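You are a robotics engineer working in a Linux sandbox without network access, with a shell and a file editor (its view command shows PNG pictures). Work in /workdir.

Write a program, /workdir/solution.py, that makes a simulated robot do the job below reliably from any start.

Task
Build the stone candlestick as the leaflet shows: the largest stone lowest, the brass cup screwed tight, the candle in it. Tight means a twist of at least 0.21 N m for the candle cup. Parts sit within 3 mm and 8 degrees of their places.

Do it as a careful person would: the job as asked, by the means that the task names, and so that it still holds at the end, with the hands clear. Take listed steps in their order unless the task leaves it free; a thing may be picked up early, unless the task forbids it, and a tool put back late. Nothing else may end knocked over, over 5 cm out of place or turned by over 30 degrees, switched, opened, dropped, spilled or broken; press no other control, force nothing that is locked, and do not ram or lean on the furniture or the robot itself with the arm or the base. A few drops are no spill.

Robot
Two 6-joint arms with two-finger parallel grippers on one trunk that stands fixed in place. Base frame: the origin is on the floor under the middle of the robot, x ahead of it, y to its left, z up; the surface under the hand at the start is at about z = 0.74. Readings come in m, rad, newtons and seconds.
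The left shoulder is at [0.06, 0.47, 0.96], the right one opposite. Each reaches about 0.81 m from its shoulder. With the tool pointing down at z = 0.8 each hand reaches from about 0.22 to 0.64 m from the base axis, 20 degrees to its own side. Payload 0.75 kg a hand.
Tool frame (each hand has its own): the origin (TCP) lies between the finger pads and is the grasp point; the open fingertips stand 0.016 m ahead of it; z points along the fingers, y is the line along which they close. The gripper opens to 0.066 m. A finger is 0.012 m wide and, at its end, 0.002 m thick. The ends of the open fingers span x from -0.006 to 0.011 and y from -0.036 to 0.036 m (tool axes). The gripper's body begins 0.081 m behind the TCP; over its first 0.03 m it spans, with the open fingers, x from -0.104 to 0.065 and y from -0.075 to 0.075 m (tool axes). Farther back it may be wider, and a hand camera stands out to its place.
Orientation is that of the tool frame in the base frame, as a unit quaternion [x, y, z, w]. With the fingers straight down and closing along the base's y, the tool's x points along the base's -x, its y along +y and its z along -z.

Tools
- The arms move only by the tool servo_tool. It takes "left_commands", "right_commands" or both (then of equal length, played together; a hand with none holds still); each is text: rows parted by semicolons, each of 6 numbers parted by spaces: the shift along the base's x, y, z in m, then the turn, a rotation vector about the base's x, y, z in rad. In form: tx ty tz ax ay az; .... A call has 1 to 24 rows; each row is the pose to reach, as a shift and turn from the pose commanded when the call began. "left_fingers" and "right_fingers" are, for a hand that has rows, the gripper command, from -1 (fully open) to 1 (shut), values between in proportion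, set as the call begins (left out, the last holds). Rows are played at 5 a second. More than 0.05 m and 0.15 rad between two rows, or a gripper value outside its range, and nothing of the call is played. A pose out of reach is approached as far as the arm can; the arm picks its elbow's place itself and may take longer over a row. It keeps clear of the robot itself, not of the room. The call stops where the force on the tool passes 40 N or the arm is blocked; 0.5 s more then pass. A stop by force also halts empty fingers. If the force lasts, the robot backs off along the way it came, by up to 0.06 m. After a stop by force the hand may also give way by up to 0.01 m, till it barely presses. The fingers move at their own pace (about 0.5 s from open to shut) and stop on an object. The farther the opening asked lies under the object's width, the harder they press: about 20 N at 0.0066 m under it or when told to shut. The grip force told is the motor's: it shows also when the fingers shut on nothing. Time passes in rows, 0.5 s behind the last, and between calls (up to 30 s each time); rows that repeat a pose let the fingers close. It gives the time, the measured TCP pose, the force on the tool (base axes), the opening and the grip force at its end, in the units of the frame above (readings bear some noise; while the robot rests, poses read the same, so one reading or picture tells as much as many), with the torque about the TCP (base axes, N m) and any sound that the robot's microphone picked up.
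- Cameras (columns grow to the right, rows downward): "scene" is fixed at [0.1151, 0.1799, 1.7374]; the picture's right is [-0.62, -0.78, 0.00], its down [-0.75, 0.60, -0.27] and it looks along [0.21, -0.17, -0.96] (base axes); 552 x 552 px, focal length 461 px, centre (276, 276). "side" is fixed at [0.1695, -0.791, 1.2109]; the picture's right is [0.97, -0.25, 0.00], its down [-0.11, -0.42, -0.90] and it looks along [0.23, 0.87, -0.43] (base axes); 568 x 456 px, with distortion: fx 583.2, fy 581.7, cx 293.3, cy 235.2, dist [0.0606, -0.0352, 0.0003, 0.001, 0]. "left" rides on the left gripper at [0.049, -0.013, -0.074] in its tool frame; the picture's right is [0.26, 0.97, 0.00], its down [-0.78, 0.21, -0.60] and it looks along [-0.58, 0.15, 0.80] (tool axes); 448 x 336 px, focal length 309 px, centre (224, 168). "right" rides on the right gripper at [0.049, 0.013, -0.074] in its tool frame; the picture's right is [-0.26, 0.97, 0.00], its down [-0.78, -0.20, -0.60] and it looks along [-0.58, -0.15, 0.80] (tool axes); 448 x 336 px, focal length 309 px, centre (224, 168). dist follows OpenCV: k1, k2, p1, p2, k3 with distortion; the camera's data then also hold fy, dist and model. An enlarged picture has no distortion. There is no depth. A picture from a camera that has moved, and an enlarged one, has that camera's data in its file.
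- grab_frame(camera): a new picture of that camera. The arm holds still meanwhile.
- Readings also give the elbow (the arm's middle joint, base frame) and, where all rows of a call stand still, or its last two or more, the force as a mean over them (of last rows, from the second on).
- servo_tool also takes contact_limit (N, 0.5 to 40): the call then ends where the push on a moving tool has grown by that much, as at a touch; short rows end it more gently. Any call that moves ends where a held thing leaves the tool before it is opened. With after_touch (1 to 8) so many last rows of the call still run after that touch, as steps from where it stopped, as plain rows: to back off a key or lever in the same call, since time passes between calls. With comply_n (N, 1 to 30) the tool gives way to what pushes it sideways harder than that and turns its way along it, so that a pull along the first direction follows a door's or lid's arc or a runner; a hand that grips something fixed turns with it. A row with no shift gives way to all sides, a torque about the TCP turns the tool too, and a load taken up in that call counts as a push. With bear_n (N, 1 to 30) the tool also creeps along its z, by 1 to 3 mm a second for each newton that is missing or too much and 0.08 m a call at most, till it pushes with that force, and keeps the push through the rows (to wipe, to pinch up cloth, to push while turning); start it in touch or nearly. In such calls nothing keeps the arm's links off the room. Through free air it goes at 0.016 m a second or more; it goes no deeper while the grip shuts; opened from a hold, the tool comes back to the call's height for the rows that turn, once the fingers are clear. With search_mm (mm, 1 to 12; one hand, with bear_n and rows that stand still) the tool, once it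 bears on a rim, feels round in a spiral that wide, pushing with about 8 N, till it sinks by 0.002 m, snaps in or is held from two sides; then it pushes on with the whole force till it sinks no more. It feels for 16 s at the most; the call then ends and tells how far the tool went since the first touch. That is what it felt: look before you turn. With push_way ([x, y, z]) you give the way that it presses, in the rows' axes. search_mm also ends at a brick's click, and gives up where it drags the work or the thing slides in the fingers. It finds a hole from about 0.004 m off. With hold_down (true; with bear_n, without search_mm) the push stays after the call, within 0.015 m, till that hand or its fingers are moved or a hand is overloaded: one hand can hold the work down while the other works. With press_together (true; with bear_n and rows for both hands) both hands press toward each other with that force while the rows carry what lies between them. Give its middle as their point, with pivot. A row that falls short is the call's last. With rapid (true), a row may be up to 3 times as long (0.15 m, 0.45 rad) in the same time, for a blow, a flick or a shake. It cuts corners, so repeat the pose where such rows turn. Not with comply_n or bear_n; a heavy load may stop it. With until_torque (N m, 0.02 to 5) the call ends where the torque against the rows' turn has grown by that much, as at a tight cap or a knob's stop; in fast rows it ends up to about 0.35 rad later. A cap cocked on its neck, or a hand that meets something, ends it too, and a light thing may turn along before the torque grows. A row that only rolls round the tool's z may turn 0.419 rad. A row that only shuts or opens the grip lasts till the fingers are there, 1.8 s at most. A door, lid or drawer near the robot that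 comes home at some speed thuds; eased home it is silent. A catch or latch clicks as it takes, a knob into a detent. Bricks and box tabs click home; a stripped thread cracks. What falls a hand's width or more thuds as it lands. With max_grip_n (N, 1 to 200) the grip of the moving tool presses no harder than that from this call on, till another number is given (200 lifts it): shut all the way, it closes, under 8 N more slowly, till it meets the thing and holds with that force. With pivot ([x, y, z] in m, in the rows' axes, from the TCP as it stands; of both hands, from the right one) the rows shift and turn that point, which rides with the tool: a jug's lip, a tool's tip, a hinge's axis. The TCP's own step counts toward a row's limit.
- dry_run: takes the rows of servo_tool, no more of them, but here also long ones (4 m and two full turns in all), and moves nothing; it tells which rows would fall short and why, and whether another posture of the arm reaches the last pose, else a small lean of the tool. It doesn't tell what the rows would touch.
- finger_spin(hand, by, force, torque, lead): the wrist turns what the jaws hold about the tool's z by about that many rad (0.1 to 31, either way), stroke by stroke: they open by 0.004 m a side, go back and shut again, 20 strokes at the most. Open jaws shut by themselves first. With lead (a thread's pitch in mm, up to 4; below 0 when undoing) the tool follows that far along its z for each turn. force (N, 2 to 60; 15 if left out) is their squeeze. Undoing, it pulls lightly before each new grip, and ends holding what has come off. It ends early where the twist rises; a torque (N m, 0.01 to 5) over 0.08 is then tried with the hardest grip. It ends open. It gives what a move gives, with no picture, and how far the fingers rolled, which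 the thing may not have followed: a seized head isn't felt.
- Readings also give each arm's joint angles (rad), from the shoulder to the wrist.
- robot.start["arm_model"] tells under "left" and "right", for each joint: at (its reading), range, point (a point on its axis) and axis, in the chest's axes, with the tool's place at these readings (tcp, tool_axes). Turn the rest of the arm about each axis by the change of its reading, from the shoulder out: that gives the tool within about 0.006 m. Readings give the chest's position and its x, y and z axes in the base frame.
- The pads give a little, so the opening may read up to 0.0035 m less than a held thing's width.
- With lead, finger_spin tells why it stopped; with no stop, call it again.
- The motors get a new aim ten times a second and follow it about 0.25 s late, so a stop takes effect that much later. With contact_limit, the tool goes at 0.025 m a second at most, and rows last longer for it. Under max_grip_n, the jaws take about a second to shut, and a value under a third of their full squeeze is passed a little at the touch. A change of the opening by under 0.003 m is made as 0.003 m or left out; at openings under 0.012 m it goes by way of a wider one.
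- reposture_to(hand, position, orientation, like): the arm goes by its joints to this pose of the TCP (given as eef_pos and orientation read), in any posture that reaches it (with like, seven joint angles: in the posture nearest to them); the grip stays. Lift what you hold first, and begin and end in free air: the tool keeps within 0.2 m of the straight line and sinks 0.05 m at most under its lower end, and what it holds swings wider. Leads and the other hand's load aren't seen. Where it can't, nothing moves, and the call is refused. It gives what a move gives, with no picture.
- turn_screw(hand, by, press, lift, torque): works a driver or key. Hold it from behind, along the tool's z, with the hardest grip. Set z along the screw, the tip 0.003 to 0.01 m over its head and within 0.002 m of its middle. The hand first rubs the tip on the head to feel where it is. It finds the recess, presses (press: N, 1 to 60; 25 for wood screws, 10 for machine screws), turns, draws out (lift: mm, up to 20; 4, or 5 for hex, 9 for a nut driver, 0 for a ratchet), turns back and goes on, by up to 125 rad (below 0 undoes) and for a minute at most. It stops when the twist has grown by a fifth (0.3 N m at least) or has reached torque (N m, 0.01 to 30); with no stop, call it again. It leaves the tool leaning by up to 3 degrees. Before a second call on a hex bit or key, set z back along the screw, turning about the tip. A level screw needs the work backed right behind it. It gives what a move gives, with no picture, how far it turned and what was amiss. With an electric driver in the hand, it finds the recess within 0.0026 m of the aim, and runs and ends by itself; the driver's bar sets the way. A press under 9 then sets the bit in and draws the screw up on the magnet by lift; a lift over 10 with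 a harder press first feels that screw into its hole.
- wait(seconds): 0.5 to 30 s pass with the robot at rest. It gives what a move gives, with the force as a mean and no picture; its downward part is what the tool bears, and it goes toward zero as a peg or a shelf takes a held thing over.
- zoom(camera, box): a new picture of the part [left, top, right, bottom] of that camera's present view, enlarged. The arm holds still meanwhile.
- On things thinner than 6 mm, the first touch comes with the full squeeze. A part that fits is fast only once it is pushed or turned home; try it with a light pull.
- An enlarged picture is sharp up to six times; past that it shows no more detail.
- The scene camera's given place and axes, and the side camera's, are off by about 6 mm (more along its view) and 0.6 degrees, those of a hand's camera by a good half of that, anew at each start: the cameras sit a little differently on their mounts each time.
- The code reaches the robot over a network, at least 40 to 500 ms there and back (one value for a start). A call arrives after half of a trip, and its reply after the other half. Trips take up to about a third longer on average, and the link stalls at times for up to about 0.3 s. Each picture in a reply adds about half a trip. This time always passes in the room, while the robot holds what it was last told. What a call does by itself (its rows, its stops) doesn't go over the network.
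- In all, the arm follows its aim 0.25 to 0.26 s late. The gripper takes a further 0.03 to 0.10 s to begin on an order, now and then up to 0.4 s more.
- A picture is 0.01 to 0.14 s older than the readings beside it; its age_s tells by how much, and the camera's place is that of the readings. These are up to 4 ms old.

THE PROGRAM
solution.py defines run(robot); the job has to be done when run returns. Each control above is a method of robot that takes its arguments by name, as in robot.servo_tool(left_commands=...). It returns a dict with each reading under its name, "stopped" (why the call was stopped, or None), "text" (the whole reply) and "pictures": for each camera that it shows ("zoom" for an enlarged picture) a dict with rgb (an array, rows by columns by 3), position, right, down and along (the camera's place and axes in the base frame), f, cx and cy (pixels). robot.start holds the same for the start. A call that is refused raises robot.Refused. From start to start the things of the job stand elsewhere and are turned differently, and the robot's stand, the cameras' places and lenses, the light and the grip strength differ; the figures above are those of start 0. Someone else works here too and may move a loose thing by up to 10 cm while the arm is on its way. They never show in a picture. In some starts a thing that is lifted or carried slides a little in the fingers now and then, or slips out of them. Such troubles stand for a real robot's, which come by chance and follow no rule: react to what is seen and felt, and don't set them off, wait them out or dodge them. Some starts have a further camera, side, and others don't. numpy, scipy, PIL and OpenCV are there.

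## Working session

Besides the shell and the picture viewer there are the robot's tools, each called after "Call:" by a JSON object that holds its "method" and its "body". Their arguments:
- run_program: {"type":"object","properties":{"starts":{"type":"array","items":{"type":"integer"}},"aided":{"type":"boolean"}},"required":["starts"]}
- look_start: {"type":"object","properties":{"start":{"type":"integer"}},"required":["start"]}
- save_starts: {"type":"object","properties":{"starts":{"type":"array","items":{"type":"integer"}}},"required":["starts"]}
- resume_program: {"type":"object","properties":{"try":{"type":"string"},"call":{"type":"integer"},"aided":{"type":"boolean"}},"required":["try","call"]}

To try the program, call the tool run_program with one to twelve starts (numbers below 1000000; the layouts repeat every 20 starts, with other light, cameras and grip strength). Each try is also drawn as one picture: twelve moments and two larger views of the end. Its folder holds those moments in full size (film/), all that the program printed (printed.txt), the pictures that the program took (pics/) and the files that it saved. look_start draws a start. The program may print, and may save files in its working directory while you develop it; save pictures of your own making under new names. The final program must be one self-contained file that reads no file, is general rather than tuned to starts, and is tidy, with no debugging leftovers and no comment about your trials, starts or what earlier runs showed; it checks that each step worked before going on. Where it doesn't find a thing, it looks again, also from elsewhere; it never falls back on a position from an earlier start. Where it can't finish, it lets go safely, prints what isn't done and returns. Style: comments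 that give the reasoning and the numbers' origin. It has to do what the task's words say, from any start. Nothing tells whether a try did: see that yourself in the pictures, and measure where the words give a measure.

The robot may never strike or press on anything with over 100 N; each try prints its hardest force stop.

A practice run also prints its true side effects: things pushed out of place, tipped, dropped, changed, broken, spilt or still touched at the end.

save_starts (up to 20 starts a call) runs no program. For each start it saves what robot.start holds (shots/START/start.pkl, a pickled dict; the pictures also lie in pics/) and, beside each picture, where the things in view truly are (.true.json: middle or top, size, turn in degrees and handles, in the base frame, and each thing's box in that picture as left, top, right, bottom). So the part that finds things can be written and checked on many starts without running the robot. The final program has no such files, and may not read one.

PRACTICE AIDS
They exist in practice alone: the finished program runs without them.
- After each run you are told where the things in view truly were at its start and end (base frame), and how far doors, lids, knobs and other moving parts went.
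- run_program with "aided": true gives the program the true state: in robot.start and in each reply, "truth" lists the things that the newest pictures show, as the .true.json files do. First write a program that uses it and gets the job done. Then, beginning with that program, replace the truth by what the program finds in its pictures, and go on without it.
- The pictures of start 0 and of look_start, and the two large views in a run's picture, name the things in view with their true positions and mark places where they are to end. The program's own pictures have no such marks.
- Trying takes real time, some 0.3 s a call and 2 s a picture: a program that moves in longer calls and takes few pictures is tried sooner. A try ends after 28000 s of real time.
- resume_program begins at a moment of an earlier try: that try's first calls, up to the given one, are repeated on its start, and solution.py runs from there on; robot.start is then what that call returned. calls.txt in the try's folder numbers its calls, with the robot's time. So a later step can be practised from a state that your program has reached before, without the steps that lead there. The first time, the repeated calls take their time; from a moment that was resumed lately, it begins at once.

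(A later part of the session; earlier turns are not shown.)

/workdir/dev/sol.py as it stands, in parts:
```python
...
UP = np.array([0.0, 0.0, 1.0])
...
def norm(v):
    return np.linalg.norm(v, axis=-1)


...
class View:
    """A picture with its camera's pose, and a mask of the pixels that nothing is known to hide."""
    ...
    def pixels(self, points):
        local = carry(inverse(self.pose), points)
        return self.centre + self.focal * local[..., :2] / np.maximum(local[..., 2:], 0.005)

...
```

Call:
{"method": "run_program", "body": {"starts": [440,441,442,443,444,445,446,447,448,449,450,451], "aided": true}}

```text
start 440: the program ran to its end; ended at 2190 s after 990 calls; force stops 0; side effects: cairn collar on the floor; cairn red was dropped, not set down; cairn black was dropped, not set down; cairn white was dropped, not set down; cairn grey was dropped, not set down; cairn beige was dropped, not set down; picture: runs/043_start440/film.png
truly, at the start (base frame, m): slate plinth middle [0.498, -0.064, 0.816], turned -120.0 degrees; drilled stone middle [0.33, -0.087, 0.752], turned -84.0 degrees; drilled stone middle [0.465, 0.346, 0.759], turned -20.0 degrees; drilled stone middle [0.533, 0.113, 0.756], turned 60.0 degrees; drilled stone middle [0.334, 0.308, 0.757], turned 22.0 degrees; drilled stone middle [0.465, 0.223, 0.757], turned 12.0 degrees; wooden collar middle [0.352, -0.284, 0.761], turned 94.0 degrees; drip dish middle [0.437, -0.284, 0.76], turned 94.0 degrees; candle middle [0.447, -0.368, 0.798], turned 94.0 degrees; candle cup middle [0.374, -0.338, 0.765], turned 157.0 degrees; stone board middle [0.415, 0.226, 0.744], turned -92.0 degrees; fittings board middle [0.4, -0.326, 0.752], turned -86.0 degrees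; leaflet middle [0.721, -0.006, 0.873], turned -86.0 degrees
truly, at the end (base frame, m): slate plinth middle [0.369, -0.035, 0.816], turned -137.0 degrees; drilled stone middle [0.368, -0.038, 0.78], turned -74.0 degrees; drilled stone middle [0.369, -0.035, 0.803], turned -56.0 degrees; drilled stone middle [0.367, -0.035, 0.824], turned 122.0 degrees; drilled stone middle [0.369, -0.035, 0.844], turned 124.0 degrees; drilled stone middle [0.369, -0.035, 0.863], turned 34.0 degrees; wooden collar middle [0.343, -0.033, 0.005], turned -65.0 degrees; drip dish middle [0.606, -0.163, 0.744], turned 96.0 degrees; candle middle [0.446, -0.369, 0.798], turned 94.0 degrees; candle cup middle [0.373, -0.339, 0.765], turned 158.0 degrees; fittings board middle [0.398, -0.327, 0.752], turned -86.0 degrees
At the grey stone: let go.
At the white stone: let go.
At the red stone: let go.
At the tan stone: let go.
At the black stone: let go.
At the collar: let go.
At the collar: the right hand did not get where it was sent.
At the collar: the right hand did not get where it was sent.
At the collar: the collar is not where it was.
At the collar: the collar is not where it was.
At the collar: the right hand did not get where it was sent.
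At the drip dish: let go.
At the drip dish: the drip dish lies upside down.
At the drip dish: the drip dish lies upside down.
At the drip dish: the drip dish lies upside down.
At the drip dish: the drip dish lies upside down.
At the drip dish: the drip dish lies upside down.
lost ['collar', 'drip dish']
done 990 3082

start 441: the program ran to its end; ended at 2493 s after 1081 calls; force stops 0; side effects: cairn grey was dropped, not set down; cairn red was dropped, not set down; cairn black was dropped, not set down; cairn beige was dropped, not set down; cairn white was dropped, not set down; picture: runs/043_start441/film.png
truly, at the start (base frame, m): slate plinth middle [0.55, 0.09, 0.816], turned -79.0 degrees; drilled stone middle [0.39, -0.004, 0.752], turned 131.0 degrees; drilled stone middle [0.5, 0.432, 0.759], turned 2.0 degrees; drilled stone middle [0.354, 0.101, 0.75], turned -111.0 degrees; drilled stone middle [0.43, 0.525, 0.749], turned 2.0 degrees; drilled stone middle [0.487, 0.351, 0.757], turned -136.0 degrees; wooden collar middle [0.412, -0.144, 0.761], turned 95.0 degrees; drip dish middle [0.497, -0.142, 0.76], turned 95.0 degrees; candle middle [0.51, -0.226, 0.798], turned 95.0 degrees; candle cup middle [0.421, -0.234, 0.765], turned 95.0 degrees; stone board middle [0.463, 0.34, 0.744], turned -81.0 degrees; fittings board middle [0.461, -0.185, 0.752], turned -85.0 degrees
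truly, at the end (base frame, m): slate plinth middle [0.364, -0.032, 0.816], turned -51.0 degrees; drilled stone middle [0.71, 0.177, 0.752], turned 53.0 degrees; drilled stone middle [0.364, -0.031, 0.779], turned -59.0 degrees; drilled stone middle [0.366, -0.033, 0.8], turned -57.0 degrees; drilled stone middle [0.364, -0.033, 0.82], turned -58.0 degrees; drilled stone middle [0.365, -0.032, 0.839], turned 121.0 degrees; wooden collar middle [0.364, -0.032, 0.853], turned -103.0 degrees; drip dish middle [0.363, -0.032, 0.862], turned 71.0 degrees; candle middle [0.517, -0.248, 0.798], turned 104.0 degrees; candle cup middle [0.428, -0.267, 0.765], turned 103.0 degrees
At the grey stone: let go.
At the grey stone: no hand can take the grey stone where it lies.
At the grey stone: no hand can take the grey stone where it lies.
At the grey stone: the grey stone is not to be found.
At the grey stone: no hand can take the grey stone where it lies.
At the grey stone: no hand can take the grey stone where it lies.
At the white stone: let go.
At the red stone: let go.
At the tan stone: let go.
At the tan stone: the tan stone is not where it was.
At the black stone: let go.
At the black stone: the black stone slipped out of the fingers.
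At the collar: let go.
At the drip dish: let go.
lost ['grey stone']
done 1081 3422

start 442: the program ran to its end; ended at 1798 s after 898 calls; force stops 0; side effects: cairn black was dropped, not set down; cairn white was dropped, not set down; cairn grey was dropped, not set down; cairn beige was dropped, not set down; picture: runs/043_start442/film.png
truly, at the start (base frame, m): slate plinth middle [0.497, 0.041, 0.816], turned -98.0 degrees; drilled stone middle [0.523, 0.215, 0.76], turned 178.0 degrees; drilled stone middle [0.416, 0.4, 0.759], turned 6.0 degrees; drilled stone middle [0.299, 0.01, 0.75], turned -170.0 degrees; drilled stone middle [0.286, 0.347, 0.757], turned -69.0 degrees; drilled stone middle [0.36, 0.27, 0.757], turned 143.0 degrees; wooden collar middle [0.374, -0.169, 0.761], turned 86.0 degrees; drip dish middle [0.458, -0.18, 0.76], turned 86.0 degrees; candle middle [0.457, -0.265, 0.798], turned 86.0 degrees; candle cup middle [0.368, -0.259, 0.765], turned 86.0 degrees; fittings board middle [0.416, -0.217, 0.752], turned -94.0 degrees; stone board middle [0.386, 0.305, 0.744], turned -77.0 degrees
truly, at the end (base frame, m): slate plinth middle [0.381, -0.036, 0.816], turned -92.0 degrees; drilled stone middle [0.381, -0.035, 0.78], turned 146.0 degrees; drilled stone middle [0.38, -0.036, 0.803], turned -57.0 degrees; drilled stone middle [0.381, -0.038, 0.824], turned -129.0 degrees; drilled stone middle [0.381, -0.035, 0.844], turned 124.0 degrees; drilled stone middle [0.383, -0.036, 0.863], turned -36.0 degrees; wooden collar middle [0.382, -0.036, 0.877], turned 147.0 degrees; drip dish middle [0.382, -0.037, 0.886], turned -97.0 degrees; candle middle [0.457, -0.268, 0.798], turned 86.0 degrees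; candle cup middle [0.368, -0.262, 0.765], turned 86.0 degrees; stone board middle [0.386, 0.305, 0.744], turned -77.0 degrees
At the grey stone: let go.
At the white stone: let go.
At the red stone: the red stone slipped out of the fingers.
At the tan stone: let go.
At the black stone: let go.
At the black stone: the black stone is not where it was.
At the black stone: the right hand did not get where it was sent.
At the black stone: the black stone is not where it was.
At the collar: let go.
At the drip dish: let go.
At the drip dish: the drip dish slipped out of the fingers.
lost []
done 898 2758

start 443: the program ran to its end; ended at 2363 s after 974 calls; force stops 0; side effects: cairn red was dropped, not set down; cairn beige was dropped, not set down; cairn white was dropped, not set down; cairn grey was dropped, not set down; cairn black was dropped, not set down; picture: runs/043_start443/film.png
truly, at the start (base frame, m): slate plinth middle [0.476, -0.011, 0.816], turned 1.0 degrees; drilled stone middle [0.477, 0.128, 0.76], turned 108.0 degrees; drilled stone middle [0.363, 0.384, 0.757], turned 95.0 degrees; drilled stone middle [0.534, 0.228, 0.758], turned 14.0 degrees; drilled stone middle [0.333, 0.039, 0.749], turned 50.0 degrees; drilled stone middle [0.455, 0.259, 0.757], turned -16.0 degrees; wooden collar middle [0.38, -0.222, 0.761], turned 88.0 degrees; drip dish middle [0.465, -0.231, 0.76], turned 88.0 degrees; candle middle [0.466, -0.316, 0.798], turned 88.0 degrees; candle cup middle [0.37, -0.273, 0.765], turned -114.0 degrees; stone board middle [0.443, 0.249, 0.744], turned -88.0 degrees; fittings board middle [0.423, -0.269, 0.752], turned -92.0 degrees
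truly, at the end (base frame, m): slate plinth middle [0.365, -0.04, 0.816], turned 18.0 degrees; drilled stone middle [0.363, -0.04, 0.78], turned 143.0 degrees; drilled stone middle [0.365, -0.04, 0.803], turned 115.0 degrees; drilled stone middle [0.367, -0.04, 0.824], turned -58.0 degrees; drilled stone middle [0.367, -0.041, 0.844], turned -33.0 degrees; drilled stone middle [0.366, -0.042, 0.863], turned 11.0 degrees; wooden collar middle [0.366, -0.04, 0.877], turned 86.0 degrees; drip dish middle [0.365, -0.041, 0.886], turned 31.0 degrees; candle middle [0.464, -0.318, 0.798], turned 88.0 degrees; candle cup middle [0.367, -0.276, 0.765], turned -113.0 degrees
At the grey stone: let go.
At the white stone: let go.
At the white stone: the white stone is not where it was.
At the red stone: let go.
At the tan stone: let go.
At the black stone: let go.
At the black stone: the black stone is not where it was.
At the black stone: the black stone is not where it was.
At the black stone: the black stone is not where it was.
At the black stone: the black stone is not where it was.
At the collar: let go.
At the drip dish: let go.
lost []
done 974 3349

start 444: the program ran to its end; ended at 2360 s after 1005 calls; force stops 0; side effects: cairn grey was dropped, not set down; cairn red was dropped, not set down; cairn black was dropped, not set down; cairn beige was dropped, not set down; cairn white was dropped, not set down; picture: runs/043_start444/film.png
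truly, at the start (base frame, m): slate plinth middle [0.465, -0.063, 0.816], turned -89.0 degrees; drilled stone middle [0.455, 0.1, 0.76], turned 43.0 degrees; drilled stone middle [0.42, 0.309, 0.759], turned 12.0 degrees; drilled stone middle [0.339, -0.177, 0.75], turned 163.0 degrees; drilled stone middle [0.32, 0.122, 0.757], turned -95.0 degrees; drilled stone middle [0.394, 0.178, 0.757], turned -10.0 degrees; wooden collar middle [0.364, -0.278, 0.761], turned 94.0 degrees; drip dish middle [0.449, -0.278, 0.76], turned 94.0 degrees; candle middle [0.459, -0.362, 0.798], turned 94.0 degrees; candle cup middle [0.369, -0.368, 0.765], turned 94.0 degrees; fittings board middle [0.411, -0.32, 0.752], turned -86.0 degrees; stone board middle [0.399, 0.212, 0.744], turned -71.0 degrees; leaflet middle [0.742, -0.097, 0.873], turned -86.0 degrees
truly, at the end (base frame, m): slate plinth middle [0.378, -0.043, 0.816], turned -82.0 degrees; drilled stone middle [0.379, -0.044, 0.78], turned -80.0 degrees; drilled stone middle [0.619, -0.07, 0.751], turned -77.0 degrees; drilled stone middle [0.378, -0.043, 0.802], turned 52.0 degrees; drilled stone middle [0.379, -0.044, 0.822], turned -60.0 degrees; drilled stone middle [0.404, -0.003, 0.783], turned -41.0 degrees; wooden collar middle [0.378, -0.044, 0.837], turned -135.0 degrees; drip dish middle [0.485, -0.133, 0.744], turned 34.0 degrees; candle middle [0.46, -0.363, 0.798], turned 94.0 degrees; candle cup middle [0.37, -0.369, 0.765], turned 94.0 degrees; fittings board middle [0.412, -0.322, 0.752], turned -86.0 degrees
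At the grey stone: let go.
At the white stone: let go.
At the white stone: no hand can take the white stone where it lies.
At the white stone: no hand can take the white stone where it lies.
At the white stone: no hand can take the white stone where it lies.
At the white stone: no hand can take the white stone where it lies.
At the white stone: no hand can take the white stone where it lies.
At the red stone: let go.
At the tan stone: let go.
At the black stone: let go.
At the black stone: the black stone is not where it was.
At the black stone: the black stone is not where it was.
At the black stone: the black stone is not where it was.
At the black stone: the black stone is not where it was.
At the black stone: the black stone is not where it was.
At the collar: let go.
At the drip dish: let go.
At the drip dish: the drip dish lies upside down.
At the drip dish: the drip dish lies upside down.
At the drip dish: the drip dish lies upside down.
At the drip dish: the drip dish lies upside down.
At the drip dish: the drip dish lies upside down.
lost ['white stone', 'black stone', 'drip dish']
done 1005 3238

start 445: the program ran to its end; ended at 2070 s after 978 calls; force stops 0; side effects: cairn red was dropped, not set down; cairn white was dropped, not set down; cairn beige was dropped, not set down; cairn grey was dropped, not set down; cairn black was dropped, not set down; picture: runs/043_start445/film.png
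truly, at the start (base frame, m): slate plinth middle [0.456, -0.006, 0.816], turned -53.0 degrees; drilled stone middle [0.489, 0.214, 0.752], turned -103.0 degrees; drilled stone middle [0.317, 0.441, 0.759], turned 57.0 degrees; drilled stone middle [0.337, 0.22, 0.758], turned 161.0 degrees; drilled stone middle [0.284, 0.001, 0.749], turned 102.0 degrees; drilled stone middle [0.384, 0.289, 0.757], turned -121.0 degrees; wooden collar middle [0.323, -0.167, 0.761], turned 84.0 degrees; drip dish middle [0.407, -0.181, 0.76], turned 84.0 degrees; candle middle [0.404, -0.266, 0.798], turned 84.0 degrees; candle cup middle [0.36, -0.237, 0.765], turned -25.0 degrees; fittings board middle [0.363, -0.217, 0.752], turned -96.0 degrees; stone board middle [0.345, 0.325, 0.744], turned -99.0 degrees; leaflet middle [0.719, 0.085, 0.873], turned -84.0 degrees
truly, at the end (base frame, m): slate plinth middle [0.353, -0.03, 0.816], turned -30.0 degrees; drilled stone middle [0.595, 0.058, 0.752], turned 108.0 degrees; drilled stone middle [0.352, -0.031, 0.779], turned 68.0 degrees; drilled stone middle [0.353, -0.03, 0.8], turned 120.0 degrees; drilled stone middle [0.443, 0.058, 0.749], turned 169.0 degrees; drilled stone middle [0.352, -0.029, 0.82], turned -149.0 degrees; wooden collar middle [0.353, -0.03, 0.834], turned 44.0 degrees; drip dish middle [0.353, -0.03, 0.843], turned 40.0 degrees; candle middle [0.403, -0.267, 0.798], turned 85.0 degrees; candle cup middle [0.359, -0.239, 0.765], turned -25.0 degrees; stone board middle [0.346, 0.33, 0.744], turned -99.0 degrees
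At the grey stone: let go.
At the grey stone: no hand can take the grey stone where it lies.
At the grey stone: no hand can take the grey stone where it lies.
At the grey stone: no hand can take the grey stone where it lies.
At the grey stone: no hand can take the grey stone where it lies.
At the grey stone: no hand can take the grey stone where it lies.
At the white stone: let go.
At the red stone: let go.
At the tan stone: let go.
At the black stone: let go.
At the black stone: the black stone is not where it was.
At the black stone: the black stone is not on the rod.
At the black stone: the black stone is not where it was.
At the black stone: the black stone is not where it was.
At the black stone: the black stone is not where it was.
At the collar: let go.
At the collar: the right hand did not get where it was sent.
At the drip dish: let go.
lost ['grey stone', 'black stone']
done 978 3152

start 446: the program ran to its end; ended at 1508 s after 785 calls; force stops 0; side effects: cairn red was dropped, not set down; cairn black was dropped, not set down; cairn beige was dropped, not set down; cairn white was dropped, not set down; cairn grey was dropped, not set down; picture: runs/043_start446/film.png
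truly, at the start (base frame, m): slate plinth middle [0.526, -0.086, 0.816], turned -152.0 degrees; drilled stone middle [0.536, 0.078, 0.752], turned -144.0 degrees; drilled stone middle [0.424, 0.312, 0.759], turned -1.0 degrees; drilled stone middle [0.362, -0.07, 0.75], turned 42.0 degrees; drilled stone middle [0.278, 0.212, 0.757], turned 103.0 degrees; drilled stone middle [0.432, 0.226, 0.757], turned 20.0 degrees; wooden collar middle [0.374, -0.286, 0.761], turned 88.0 degrees; drip dish middle [0.459, -0.294, 0.76], turned 88.0 degrees; candle middle [0.461, -0.379, 0.798], turned 88.0 degrees; candle cup middle [0.359, -0.353, 0.765], turned -121.0 degrees; stone board middle [0.382, 0.221, 0.744], turned -84.0 degrees; fittings board middle [0.417, -0.333, 0.752], turned -92.0 degrees
truly, at the end (base frame, m): slate plinth middle [0.385, -0.048, 0.816], turned -157.0 degrees; drilled stone middle [0.385, -0.046, 0.78], turned 99.0 degrees; drilled stone middle [0.384, -0.048, 0.803], turned -60.0 degrees; drilled stone middle [0.385, -0.047, 0.824], turned 53.0 degrees; drilled stone middle [0.384, -0.048, 0.844], turned 124.0 degrees; drilled stone middle [0.384, -0.049, 0.863], turned 33.0 degrees; wooden collar middle [0.386, -0.047, 0.877], turned -109.0 degrees; drip dish middle [0.386, -0.048, 0.886], turned 61.0 degrees; candle middle [0.461, -0.379, 0.798], turned 88.0 degrees; candle cup middle [0.359, -0.353, 0.765], turned -121.0 degrees; fittings board middle [0.417, -0.333, 0.752], turned -92.0 degrees
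At the grey stone: let go.
At the white stone: let go.
At the red stone: let go.
At the tan stone: let go.
At the black stone: let go.
At the collar: let go.
At the drip dish: let go.
lost []
done 785 2265

start 447: the program ran to its end; ended at 1565 s after 742 calls; force stops 0; side effects: cairn black was dropped, not set down; cairn white was dropped, not set down; cairn red was dropped, not set down; cairn beige was dropped, not set down; cairn grey was dropped, not set down; picture: runs/043_start447/film.png
truly, at the start (base frame, m): slate plinth middle [0.571, 0.064, 0.816], turned -156.0 degrees; drilled stone middle [0.51, 0.229, 0.758], turned -179.0 degrees; drilled stone middle [0.492, 0.51, 0.755], turned -9.0 degrees; drilled stone middle [0.346, 0.117, 0.75], turned -127.0 degrees; drilled stone middle [0.397, 0.349, 0.757], turned 82.0 degrees; drilled stone middle [0.466, 0.393, 0.757], turned -5.0 degrees; wooden collar middle [0.411, -0.121, 0.761], turned 87.0 degrees; drip dish middle [0.496, -0.13, 0.76], turned 87.0 degrees; candle middle [0.497, -0.215, 0.798], turned 87.0 degrees; candle cup middle [0.435, -0.174, 0.765], turned -93.0 degrees; fittings board middle [0.454, -0.168, 0.752], turned -93.0 degrees; stone board middle [0.46, 0.365, 0.744], turned -90.0 degrees
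truly, at the end (base frame, m): slate plinth middle [0.383, 0.049, 0.816], turned -103.0 degrees; drilled stone middle [0.381, 0.049, 0.78], turned 152.0 degrees; drilled stone middle [0.382, 0.049, 0.803], turned -97.0 degrees; drilled stone middle [0.383, 0.048, 0.824], turned -52.0 degrees; drilled stone middle [0.383, 0.048, 0.844], turned -52.0 degrees; drilled stone middle [0.384, 0.048, 0.863], turned -142.0 degrees; wooden collar middle [0.383, 0.049, 0.877], turned 83.0 degrees; drip dish middle [0.384, 0.049, 0.886], turned 106.0 degrees; candle middle [0.495, -0.217, 0.798], turned 88.0 degrees; candle cup middle [0.433, -0.176, 0.765], turned -93.0 degrees; stone board middle [0.462, 0.365, 0.744], turned -90.0 degrees
At the grey stone: let go.
At the white stone: let go.
At the red stone: let go.
At the tan stone: let go.
At the black stone: let go.
At the collar: let go.
At the drip dish: let go.
lost []
done 742 2321

start 448: the program ran to its end; ended at 1603 s after 795 calls; force stops 2, the hardest at 51 N; side effects: cairn black was dropped, not set down; cairn beige was dropped, not set down; cairn red was dropped, not set down; cairn white was dropped, not set down; cairn grey was dropped, not set down; picture: runs/043_start448/film.png
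truly, at the start (base frame, m): slate plinth middle [0.464, -0.079, 0.816], turned 35.0 degrees; drilled stone middle [0.316, 0.087, 0.758], turned -168.0 degrees; drilled stone middle [0.398, 0.351, 0.759], turned 179.0 degrees; drilled stone middle [0.509, 0.13, 0.758], turned 144.0 degrees; drilled stone middle [0.305, 0.353, 0.757], turned -78.0 degrees; drilled stone middle [0.407, 0.194, 0.757], turned 6.0 degrees; wooden collar middle [0.365, -0.277, 0.761], turned 91.0 degrees; drip dish middle [0.45, -0.281, 0.76], turned 91.0 degrees; candle middle [0.457, -0.366, 0.798], turned 91.0 degrees; candle cup middle [0.355, -0.355, 0.765], turned -131.0 degrees; stone board middle [0.392, 0.23, 0.744], turned -86.0 degrees; fittings board middle [0.411, -0.321, 0.752], turned -89.0 degrees; leaflet middle [0.718, -0.043, 0.873], turned -90.0 degrees
truly, at the end (base frame, m): slate plinth middle [0.392, -0.041, 0.816], turned 55.0 degrees; drilled stone middle [0.14, 0.092, 0.073], turned -48.0 degrees; drilled stone middle [0.392, -0.041, 0.779], turned -100.0 degrees; drilled stone middle [0.391, -0.039, 0.8], turned 121.0 degrees; drilled stone middle [0.39, -0.042, 0.82], turned -149.0 degrees; drilled stone middle [0.39, -0.042, 0.839], turned 122.0 degrees; wooden collar middle [0.392, -0.041, 0.853], turned 30.0 degrees; drip dish middle [0.391, -0.041, 0.862], turned -123.0 degrees; candle middle [0.457, -0.366, 0.798], turned 91.0 degrees; candle cup middle [0.355, -0.355, 0.765], turned -131.0 degrees; fittings board middle [0.411, -0.321, 0.752], turned -89.0 degrees
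At the grey stone: let go.
At the grey stone: the grey stone is not where it was.
At the grey stone: the left hand met something on its way.
At the grey stone: the grey stone is not where it was.
At the grey stone: the grey stone is not where it was.
At the grey stone: the left hand met something on its way.
At the white stone: let go.
At the red stone: let go.
At the red stone: the red stone is not where it was.
At the tan stone: let go.
At the black stone: let go.
At the collar: let go.
At the drip dish: let go.
lost ['grey stone']
done 795 2757

start 449: the program ran to its end; ended at 1925 s after 943 calls; force stops 0; side effects: cairn white was dropped, not set down; cairn red was dropped, not set down; cairn black was dropped, not set down; cairn beige was dropped, not set down; cairn grey was dropped, not set down; picture: runs/043_start449/film.png
truly, at the start (base frame, m): slate plinth middle [0.498, 0.006, 0.816], turned 33.0 degrees; drilled stone middle [0.321, 0.068, 0.752], turned 133.0 degrees; drilled stone middle [0.468, 0.409, 0.759], turned -16.0 degrees; drilled stone middle [0.297, -0.049, 0.75], turned -116.0 degrees; drilled stone middle [0.432, 0.176, 0.752], turned -70.0 degrees; drilled stone middle [0.419, 0.332, 0.757], turned -120.0 degrees; wooden collar middle [0.373, -0.165, 0.761], turned 92.0 degrees; drip dish middle [0.459, -0.167, 0.76], turned 92.0 degrees; candle middle [0.467, -0.251, 0.798], turned 92.0 degrees; candle cup middle [0.377, -0.255, 0.765], turned 92.0 degrees; fittings board middle [0.42, -0.208, 0.752], turned -88.0 degrees; stone board middle [0.404, 0.333, 0.744], turned -99.0 degrees
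truly, at the end (base frame, m): slate plinth middle [0.356, -0.018, 0.816], turned 40.0 degrees; drilled stone middle [0.358, -0.018, 0.78], turned -8.0 degrees; drilled stone middle [0.357, -0.017, 0.803], turned 122.0 degrees; drilled stone middle [0.357, -0.019, 0.824], turned -123.0 degrees; drilled stone middle [0.357, -0.016, 0.844], turned 104.0 degrees; drilled stone middle [0.356, -0.016, 0.863], turned -149.0 degrees; wooden collar middle [0.357, -0.017, 0.877], turned 63.0 degrees; drip dish middle [0.425, -0.087, 0.744], turned -25.0 degrees; candle middle [0.464, -0.254, 0.798], turned 94.0 degrees; candle cup middle [0.374, -0.261, 0.765], turned 94.0 degrees; stone board middle [0.404, 0.333, 0.744], turned -99.0 degrees
At the grey stone: let go.
At the white stone: let go.
At the red stone: let go.
At the tan stone: let go.
At the tan stone: the tan stone is not where it was.
At the tan stone: the tan stone is not where it was.
At the black stone: let go.
At the collar: let go.
At the drip dish: let go.
At the drip dish: the drip dish lies upside down.
At the drip dish: the drip dish lies upside down.
At the drip dish: the drip dish lies upside down.
At the drip dish: the drip dish lies upside down.
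At the drip dish: the drip dish lies upside down.
lost ['drip dish']
done 943 2759

start 450: the program ran to its end; ended at 1719 s after 885 calls; force stops 0; side effects: cairn white was dropped, not set down; cairn beige was dropped, not set down; cairn black was dropped, not set down; cairn grey was dropped, not set down; picture: runs/043_start450/film.png
truly, at the start (base frame, m): slate plinth middle [0.447, -0.103, 0.816], turned -128.0 degrees; drilled stone middle [0.428, 0.071, 0.757], turned 122.0 degrees; drilled stone middle [0.413, 0.33, 0.759], turned 98.0 degrees; drilled stone middle [0.293, -0.123, 0.75], turned 168.0 degrees; drilled stone middle [0.294, -0.048, 0.749], turned -24.0 degrees; drilled stone middle [0.33, 0.179, 0.757], turned 77.0 degrees; wooden collar middle [0.325, -0.278, 0.761], turned 86.0 degrees; drip dish middle [0.41, -0.288, 0.76], turned 86.0 degrees; candle middle [0.409, -0.374, 0.798], turned 86.0 degrees; candle cup middle [0.319, -0.368, 0.765], turned 86.0 degrees; fittings board middle [0.367, -0.326, 0.752], turned -94.0 degrees; stone board middle [0.335, 0.224, 0.744], turned -103.0 degrees
truly, at the end (base frame, m): slate plinth middle [0.38, -0.048, 0.816], turned -130.0 degrees; drilled stone middle [0.38, -0.046, 0.78], turned 99.0 degrees; drilled stone middle [0.38, -0.048, 0.803], turned -58.0 degrees; drilled stone middle [0.378, -0.049, 0.824], turned -128.0 degrees; drilled stone middle [0.38, -0.047, 0.844], turned 123.0 degrees; drilled stone middle [0.381, -0.048, 0.863], turned -58.0 degrees; wooden collar middle [0.38, -0.048, 0.877], turned 76.0 degrees; drip dish middle [0.529, -0.331, 0.744], turned 152.0 degrees; candle middle [0.409, -0.374, 0.798], turned 86.0 degrees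; candle cup middle [0.319, -0.368, 0.765], turned 86.0 degrees; fittings board middle [0.367, -0.326, 0.752], turned -94.0 degrees
At the grey stone: let go.
At the white stone: let go.
At the red stone: the red stone slipped out of the fingers.
At the tan stone: let go.
At the black stone: let go.
At the collar: let go.
At the drip dish: let go.
At the drip dish: the drip dish slipped out of the fingers.
At the drip dish: the drip dish lies upside down.
At the drip dish: the drip dish lies upside down.
At the drip dish: the drip dish lies upside down.
At the drip dish: the drip dish lies upside down.
lost ['drip dish']
done 885 2552

start 451: the program ran to its end; ended at 2155 s after 1078 calls; force stops 0; side effects: cairn white was dropped, not set down; cairn red was dropped, not set down; cairn grey was dropped, not set down; cairn black was dropped, not set down; cairn beige was dropped, not set down; picture: runs/043_start451/film.png
truly, at the start (base frame, m): slate plinth middle [0.372, -0.114, 0.816], turned -12.0 degrees; drilled stone middle [0.498, 0.045, 0.753], turned -169.0 degrees; drilled stone middle [0.369, 0.359, 0.751], turned -96.0 degrees; drilled stone middle [0.351, 0.058, 0.758], turned -15.0 degrees; drilled stone middle [0.493, 0.231, 0.749], turned 112.0 degrees; drilled stone middle [0.395, 0.157, 0.757], turned -94.0 degrees; wooden collar middle [0.317, -0.281, 0.761], turned 91.0 degrees; drip dish middle [0.402, -0.285, 0.76], turned 91.0 degrees; candle middle [0.408, -0.37, 0.798], turned 91.0 degrees; candle cup middle [0.363, -0.344, 0.765], turned -99.0 degrees; stone board middle [0.355, 0.173, 0.744], turned -78.0 degrees; fittings board middle [0.362, -0.325, 0.752], turned -89.0 degrees; leaflet middle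 [0.718, -0.036, 0.873], turned -83.0 degrees
truly, at the end (base frame, m): slate plinth middle [0.354, -0.109, 0.816], turned -32.0 degrees; drilled stone middle [0.354, -0.107, 0.78], turned 85.0 degrees; drilled stone middle [0.354, -0.108, 0.803], turned -131.0 degrees; drilled stone middle [0.353, -0.107, 0.824], turned 50.0 degrees; drilled stone middle [0.353, -0.108, 0.844], turned 143.0 degrees; drilled stone middle [0.353, -0.11, 0.863], turned 28.0 degrees; wooden collar middle [0.354, -0.109, 0.877], turned 74.0 degrees; drip dish middle [0.734, -0.619, 0.749], turned 101.0 degrees; candle middle [0.408, -0.37, 0.798], turned 91.0 degrees; candle cup middle [0.362, -0.344, 0.765], turned -99.0 degrees; fittings board middle [0.362, -0.325, 0.752], turned -89.0 degrees
At the grey stone: let go.
At the white stone: the white stone slipped out of the fingers.
At the white stone: the white stone is not where it was.
At the white stone: let go.
At the white stone: the plinth is not where it was.
At the red stone: let go.
At the tan stone: let go.
At the black stone: let go.
At the black stone: the black stone slipped out of the fingers.
At the collar: let go.
At the drip dish: let go.
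At the drip dish: the drip dish is not where it was.
At the drip dish: the drip dish is not to be found.
At the drip dish: the drip dish is not where it was.
At the drip dish: the drip dish is not to be found.
At the drip dish: the drip dish is not to be found.
lost ['drip dish']
done 1078 3134
```

```bash
cd /workdir; for s in 440 441 442 443 444 445 446 447 448 449 450 451; do grep -h "LANDED" runs/043_start$s/trace.txt | sed -e 's/array//g; s/np.float64//g; s/LANDED//; s/ stone//; s/[(),]//g; s/\. / /g; s/\.\]/]/g' | awk -v s=$s '{print s, $0}'; done | cut -c1-90
```

```text
440 180  grey [59 -100 12] 0 seen [59.8 -100.4 11.8] 0.0
440 262  white [113 152 19] 0 seen [110.9 149.9 18.8] 0.0
440 399  red [73 57 10] 0 seen [74.1 57.7 10.3] 0.0
440 538  tan [95 176 12] 166 seen [94.5 175.4 9.3] 0.0
440 618  black [69 70 9] 180 seen [68.5 69.2 8.8] 0.0
440 701  collar [-26 2 -735] 180 seen [-145.9 -281  14.4] 70.0
440 873  drip dish [237 -128 4] 180 seen [235.4 -125.7 6.8] 175.0
441 209  grey [346 209 12] 0 seen None
441 492  white [128 109 11] 0 seen [127.8 108.3 10.8] 0.0
441 573  red [13 74 38] 0 seen [11.9 74.7 38.3] 0.0
441 668  tan [88 79 9] 0 seen [-0  0  150.8] 0.0
441 768  black [53 211 10] 10 seen [54.8 210.7 8.8] 0.0
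441 887  collar [99 -81 13] 180 seen [96.5 -82.3 13 ] 0.0
441 976  drip dish [83 -48 18] 36 seen [82.6 -46.8 17.9] 34.0
442 209  grey [35 50 40] 0 seen [35.1 48  39.8] 0.0
442 294  white [57 162 11] 180 seen [56.5 161.3 10.8] 0.0
442 461  tan [229 234 9] 0 seen [227  232.8 9.3] 0.0
442 545  black [-125 77 9] 180 seen [-124  78.2 8.8] 0.0
442 710  collar [229 -15 5] 180 seen [224.9 -14.5 5 ] 0.0
442 795  drip dish [60 -89 23] 25 seen [61.2 -93  4.5] 0.0
443 208  grey [122 120 12] 179 seen [122.7 120.7 11.8] 0.0
443 297  white [33 45 39] 0 seen [-0.3 0.5 66.4] 3.0
443 409  red [61 70 22] 61 seen [59.9 72  22.2] 59.0
443 547  tan [81 -67 9] 0 seen [80.9 -64.8 9.3] 0.0
443 632  black [44 30 37] 0 seen None
443 840  collar [30 -104 5] 0 seen [31.3 -102.6 5 ] 0.0
443 922  drip dish [48 -51 32] 0 seen [49.4 -48.9 41.9] 159.0
444 166  grey [77 126 17] 167 seen [76  126.1 11.8] 0.0
444 270  white [241 -27 11] 180 seen [237.2 -26.7 10.8] 0.0
444 464  red [-65 -224 16] 17 seen [-62.9 -221.5 10.3] 0.0
444 552  tan [-12 81 22] 133 seen [-10.6 83.6 9.3] 0.0
444 639  black [26 40 43] 37 seen [286  -105.5 8.8] 0.0
444 811  collar [36 -124 5] 180 seen [34.2 -122.5 5 ] 0.0
444 896  drip dish [107 -90 4] 180 seen [103  -88.4 7.1] 174.0
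445 179  grey [242 88 12] 0 seen [242.6 83.6 11.8] 0.0
445 367  white [77 232 19] 0 seen [81  233.7 18.8] 0.0
445 466  red [31 133 10] 180 seen [31.6 131.4 10.3] 0.0
445 550  tan [90 88 9] 180 seen [-0.2 0.5 79.9] 1.0
445 583  black [39 52 37] 0 seen [292  58.2 8.8] 0.0
445 808  collar [-111 -148 5] 180 seen [-112.9 -145.8 5 ] 0.0
445 920  drip dish [54 -105 12] 18 seen [54.5 -105.4 4.5] 0.0
446 175  grey [99 144 19] 18 seen [100.5 144.1 11.8] 0.0
446 258  white [132 281 14] 167 seen [128.6 283.6 10.8] 0.0
446 369  red [49 -44 38] 0 seen [50.9 -43  38.3] 0.0
446 459  tan [-39 333 17] 0 seen [-42.6 334  17.3] 0.0
446 542  black [53 115 9] 0 seen [50.4 116.2 8.8] 0.0
446 628  collar [27 -90 5] 0 seen [26.6 -89.7 5 ] 0.0
446 714  drip dish [51 -87 4] 0 seen [51.1 -86.2 4.5] 0.0
447 170  grey [76 133 12] 180 seen [79.7 134.1 11.8] 0.0
447 256  white [93 128 11] 180 seen [94.2 129.5 10.8] 0.0
447 337  red [45 31 38] 0 seen [44  31.3 38.3] 0.0
447 445  tan [144 156 9] 0 seen [144.7 156.8 9.3] 0.0
447 521  black [92 158 9] 180 seen [93.5 159.5 8.8] 0.0
447 602  collar [26 -64 33] 0 seen [24.4 -65  33 ] 0.0
447 691  drip dish [64 -100 4] 0 seen [66.8 -100.3 13 ] 161.0
448 155  grey [-249 130 -667] 90 seen [289.4 461.7 26 ] 38.0
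448 255  white [177 61 11] 180 seen [176.4 60  10.8] 0.0
448 343  red [32 37 38] 0 seen [33.7 36.8 38.3] 0.0
448 468  tan [10 63 37] 0 seen [10.8 62.1 37.3] 0.0
448 553  black [136 50 9] 180 seen [136.3 50  8.8] 0.0
448 636  collar [57 -150 5] 0 seen [56.9 -149.9 5 ] 0.0
448 738  drip dish [140 -107 4] 0 seen [138.5 -107.6 8.8] 171.0
449 261  grey [-91 99 12] 0 seen [-86.2 100.4 11.8] 0.0
449 344  white [70 99 11] 180 seen [70.7 98.3 10.8] 0.0
449 433  red [85 -87 14] 13 seen [83.5 -84.8 10.3] 0.0
449 530  tan [246 -23 9] 0 seen [0.1 -0.1 130.5] 1.0
449 663  black [57 73 9] 0 seen [57.5 71.8 8.8] 0.0
449 746  collar [20 -53 33] 0 seen [19.4 -52.8 33 ] 0.0
449 829  drip dish [69 -69 4] 180 seen [69.1 -66.7 6.1] 177.0
450 235  grey [12 101 23] 49 seen [12.2 100.5 22.8] 44.0
450 341  white [188 148 11] 180 seen [187.4 147.8 10.8] 0.0
450 514  tan [130 256 9] 180 seen [131.7 256.2 9.3] 0.0
450 596  black [70 93 9] 180 seen [67.9 93.2 8.8] 0.0
450 679  collar [3 -81 33] 0 seen [4.4 -81.3 33 ] 0.0
450 763  drip dish [43 -98 4] 0 seen [41.3 -97.2 4.5] 0.0
451 144  grey [41 41 40] 0 seen [40.4 37.6 39.8] 0.0
451 288  white [51 37 39] 0 seen [50.4 34.9 38.8] 0.0
451 468  red [2 120 10] 0 seen [1.8 119  10.3] 0.0
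451 581  tan [-2 106 9] 180 seen [-0.5 105.2 9.3] 0.0
451 670  black [64 247 17] 0 seen [63.5 246.8 16.8] 0.0
451 787  collar [51 -83 5] 0 seen [50.4 -83.4 5 ] 0.0
451 872  drip dish [380 -510 9] 11 seen None
```

```bash
cd /workdir; t() { awk -v a="== $2" -v b="== $3" '{l=$0; sub(/^[0-9]+ /,"",l)} index(l,a)==1&&!on{on=1} index(l,b)==1&&on{exit} on' runs/043_start$1/trace.txt | sed -n '/DROP/,$p' | grep -v "land \[\|survey\|watch\|truth" | sed -e 's/array//g; s/np.float64//g' | cut -c1-130 | head -$4; echo; }; t 448 grey white 40; t 441 grey white 22; t 445 grey white 12; t 444 white red 12
```

```text
141 DROP grey stone from [-7. 7.3 216.3]
142 TROUBLE let go 
155   on rod grey stone 0.48 0.16 [-0.3 -0.1 54.3] mm [1.2 -3. 89.3] deg
155 LANDED grey stone (([-249., 130., -667.]), 90) seen (([289.4, 461.7, 26. ]), (38.0))
162   examine grey stone [0.24 0.4 ] [6.8 -0.6 -4.4] mm [15.3 -1.6 -33.6] deg at [679. 422.5 761.6] lean 49.0
163 TROUBLE the grey stone is not where it was 
164   [stopped: stopped in row 10 (left hand): the force on the tool passed its limit at 46 N (the readings are from after the sto
164 LIES grey stone (([-249., 130., -667.]), 90) seen (([289.4, 461.7, 26. ]), (38.0))
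164 TROUBLE the left hand met something on its way 
176   on rod grey stone 0.45 0.16 [-0.5 -0. 49.9] mm [0.2 0.1 83.9] deg
176 LIES grey stone (([-249., 130., -667.]), 90) seen (([289.4, 461.7, 26.2]), (39.0))
186   examine grey stone [0.27 0.37] [-5.2 -4.4 -2.8] mm [43.4 -32.4 32.2] deg at [667. 418.7 763.3] lean 46.0
187 TROUBLE the grey stone is not where it was 
199   on rod grey stone 0.48 0.2 [-0.7 -0.2 26.2] mm [0.8 -0.5 -176.6] deg
199 LIES grey stone (([-249., 130., -667.]), 90) seen (([289.8, 462.1, 26.3]), (39.0))
208   examine grey stone [0.28 0.34] [-17.5 -16.1 1.8] mm [-128.4 -111.8 30.5] deg at [655.1 407.5 768.1] lean 136.0
209 TROUBLE the grey stone is not where it was 
210   [stopped: stopped in row 12 (left hand): the force on the tool passed its limit at 51 N (the readings are from after the sto
210 LIES grey stone (([-249., 130., -667.]), 90) seen (([289.8, 462.1, 26.3]), (39.0))
210 TROUBLE the left hand met something on its way 
210 NOT RECOVERED grey stone

195 DROP grey stone from [22. 23.6 240.7]
196 TROUBLE let go 
209   on rod grey stone 0.36 0.13 [0.1 -0. 31.5] mm [-0.3 0. -86. ] deg
209 LANDED grey stone (([346., 209., 12.]), 0) seen None
236   examine grey stone [0.52 0.46] [-21.8 9.4 21.2] mm [153.4 -27.6 -81.7] deg at [728.6 168.8 735.7] lean 135.0
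245   examine grey stone [0.81 0.82] [-2.9 0.9 -2.2] mm [1.6 -1. 7.8] deg at [725.5 180.4 751.6] lean 0.0
254   examine grey stone [0.87 0.84] [0.5 -2.6 -0.4] mm [-0.2 0.4 -0.1] deg at [726. 177.8 751.2] lean 0.0
254 TROUBLE no hand can take the grey stone where it lies 
267   on rod grey stone 0.39 0.12 [0.4 0. 42.4] mm [0.6 0.4 78.7] deg
267 LIES grey stone (([346., 209., 12.]), 0) seen None
291   examine grey stone [0.58 0.81] [12.8 10.3 -1.7] mm [160. 47.2 -16.8] deg at [725.1 180.3 752.4] lean 179.0
299   examine grey stone [0.87 0.87] [1.2 -1.7 -0.3] mm [-0.4 0.6 -1.6] deg at [726.3 178.6 752.1] lean 0.0
299 TROUBLE no hand can take the grey stone where it lies 
312   on rod grey stone 0.43 0.13 [0.3 0. 42.8] mm [0.3 1.3 -98.8] deg
312 LIES grey stone (([346., 209., 12.]), 0) seen None
343 TROUBLE the grey stone is not to be found 
352   on rod grey stone 0.37 0.11 [0.7 -0.1 41.5] mm [2.6 -1.8 83.4] deg
352 LIES grey stone (([346., 209., 12.]), 0) seen None
376   examine grey stone [0.56 0.23] [4. 5.5 3.1] mm [-169.5 -42. 30.8] deg at [697.2 173.5 768.6] lean 169.0
383   examine grey stone [0.88 0.85] [8.7 -8. -6. ] mm [-4.6 0.8 -14.9] deg at [726.1 180.2 752.9] lean 1.0
391   examine grey stone [0.82 0.83] [1. -1.9 -2. ] mm [-0.3 0.4 -0.1] deg at [727.1 178.3 750.9] lean 0.0
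391 TROUBLE no hand can take the grey stone where it lies 

165 DROP grey stone from [40.5 51.7 215.8]
166 TROUBLE let go 
179   on rod grey stone 0.45 0.14 [-0. -0.1 55. ] mm [2.7 -2.7 89.1] deg
179 LANDED grey stone (([242., 88., 12.]), 0) seen (([242.6, 83.6, 11.8]), (0.0))
186   examine grey stone [0.86 0.87] [0.2 1.2 -0.8] mm [-0. -0.3 6.2] deg at [600. 61.1 751. ] lean 0.0
195   examine grey stone [0.88 0.84] [0.5 -1.2 1. ] mm [0.1 0.3 0.5] deg at [600.4 59.9 752. ] lean 0.0
195 TROUBLE no hand can take the grey stone where it lies 
209   on rod grey stone 0.46 0.11 [0.1 0.1 80.7] mm [-4.1 4. 74.1] deg
209 LIES grey stone (([242., 88., 12.]), 0) seen (([242.5, 83.6, 11.8]), (0.0))
216   examine grey stone [0.85 0.88] [0.4 1. -0. ] mm [-0. -0.5 5.9] deg at [600.1 61. 751.8] lean 0.0
227   examine grey stone [0.84 0.83] [-0.1 -1.4 -0.8] mm [-0. 0.5 0.4] deg at [600.1 59.6 751. ] lean 0.0
227 TROUBLE no hand can take the grey stone where it lies 

256 DROP white stone from [12.2 9.7 206.1]
257 TROUBLE let go 
270   on rod white stone 0.52 0.0 [-0.5 -0.1 7.2] mm [1.3 -2.7 131. ] deg
270 LANDED white stone (([241., -27., 11.]), 180) seen (([237.2, -26.7, 10.8]), (0.0))
279   examine white stone [0.84 0.79] [4.2 -0.1 -0.7] mm [0.4 -0. 0.8] deg at [614. -74.7 750.1] lean 0.0
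287   examine white stone [0.82 0.75] [0.1 -0.5 0.1] mm [-0.6 -0. -0.7] deg at [614. -75.2 750.2] lean 0.0
287 TROUBLE no hand can take the white stone where it lies 
300   on rod white stone 0.5 0.01 [0. 0. 25.5] mm [0.8 -1.8 71. ] deg
300 LIES white stone (([241., -27., 11.]), 180) seen (([237.1, -26.6, 10.8]), (0.0))
309   examine white stone [0.83 0.75] [4. -0.6 0.2] mm [0.3 -0.1 0.6] deg at [613.8 -75.1 751. ] lean 0.0
318   examine white stone [0.87 0.78] [0.3 0.2 -0.9] mm [-0.4 0.3 -0.1] deg at [614.1 -75. 750.1] lean 0.0
318 TROUBLE no hand can take the white stone where it lies 
```

```bash
cd /workdir
for s in 441 443 445 449; do grep -B3 "LANDED \(tan\|white\)" runs/043_start$s/trace.txt | grep "on rod" | cut -c1-40; done | paste - - -; grep -h "stopped" runs/043_start448/trace.txt | cut -c1-250 | head -3; sed -n 160,166p runs/043_start448/calls.txt; cat > dev/m2.py <<'E'
import sys,pickle; sys.path.insert(0,'/workdir/dev')
from sol import *
np.set_printoptions(precision=3,suppress=True)
def load(run): return pickle.load(open(f'/workdir/runs/{run}/dev.pkl','rb'))
def view(e):
    v=View(dict(rgb=cv2.imdecode(e['png'],1),**e['pic']),e['pose']); v.open=np.unpackbits(e['open'])[:v.open.size].reshape(v.open.shape).astype(np.float32); return v
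def crop(v,point,r=.1,size=400):
    c=v.pixels(np.asarray(point)); h=r*v.focal/norm(v.eye-point); M=np.float32([[size/2/h,0,size/2-c[0]*size/2/h],[0,size/2/h,size/2-c[1]*size/2/h]]); return cv2.warpAffine(v.rgb[...,::-1].copy(),M,(size,size))
if __name__=='__main__':
    ims=[]
    for s,n in ((443,632),(444,639),(445,583)):
        D=load(f'043_start{s}'); T=[e for e in D if e['tag']=='tile' and e['n']<=n][-3:]; ims.append(crop(view(T[1]),T[1]['plinth'][:3,3]+UP*.04))
    for s,n in ((443,632),(444,639),(445,583)):
        D=load(f'043_start{s}'); T=[e for e in D if e['tag']=='placed' and e['n']<=n][-1:]; ims.append(crop(view(T[0]),T[0]['plinth'][:3,3]+UP*.04))
    D=load('043_start448'); ims+=[cv2.resize(view(e).rgb[...,::-1],(400,400)) for e in D if e['tag']=='exam' and e['n']>155][:2]
    cv2.imwrite('/tmp/a.png',np.vstack([np.hstack(ims[:4]),np.hstack(ims[4:])]))
E
python3 dev/m2.py
```

```text
492   on rod white stone 0.45 0.05 [-1.5	668   on rod tan stone 0.48 0.48 [-0. 0.	297   on rod white stone 0.48 0.36 [-0.3
547   on rod tan stone 0.42 0.16 [-0.4 -	367   on rod white stone 0.49 0.07 [-0.2	550   on rod tan stone 0.56 0.56 [-0.2 0
344   on rod white stone 0.46 0.04 [-0.2	530   on rod tan stone 0.49 0.49 [0.1 -0	
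164   [stopped: stopped in row 10 (left hand): the force on the tool passed its limit at 46 N (the readings are from after the stop); the commanded pose is now the me]
210   [stopped: stopped in row 12 (left hand): the force on the tool passed its limit at 51 N (the readings are from after the stop); the commanded pose is now the me]
160 305.6 s servo_tool
161 306.4 s servo_tool
162 306.5 s zoom
163 310.1 s grab_frame
164 314.5 s servo_tool
165 317.3 s servo_tool
166 318.1 s servo_tool
```

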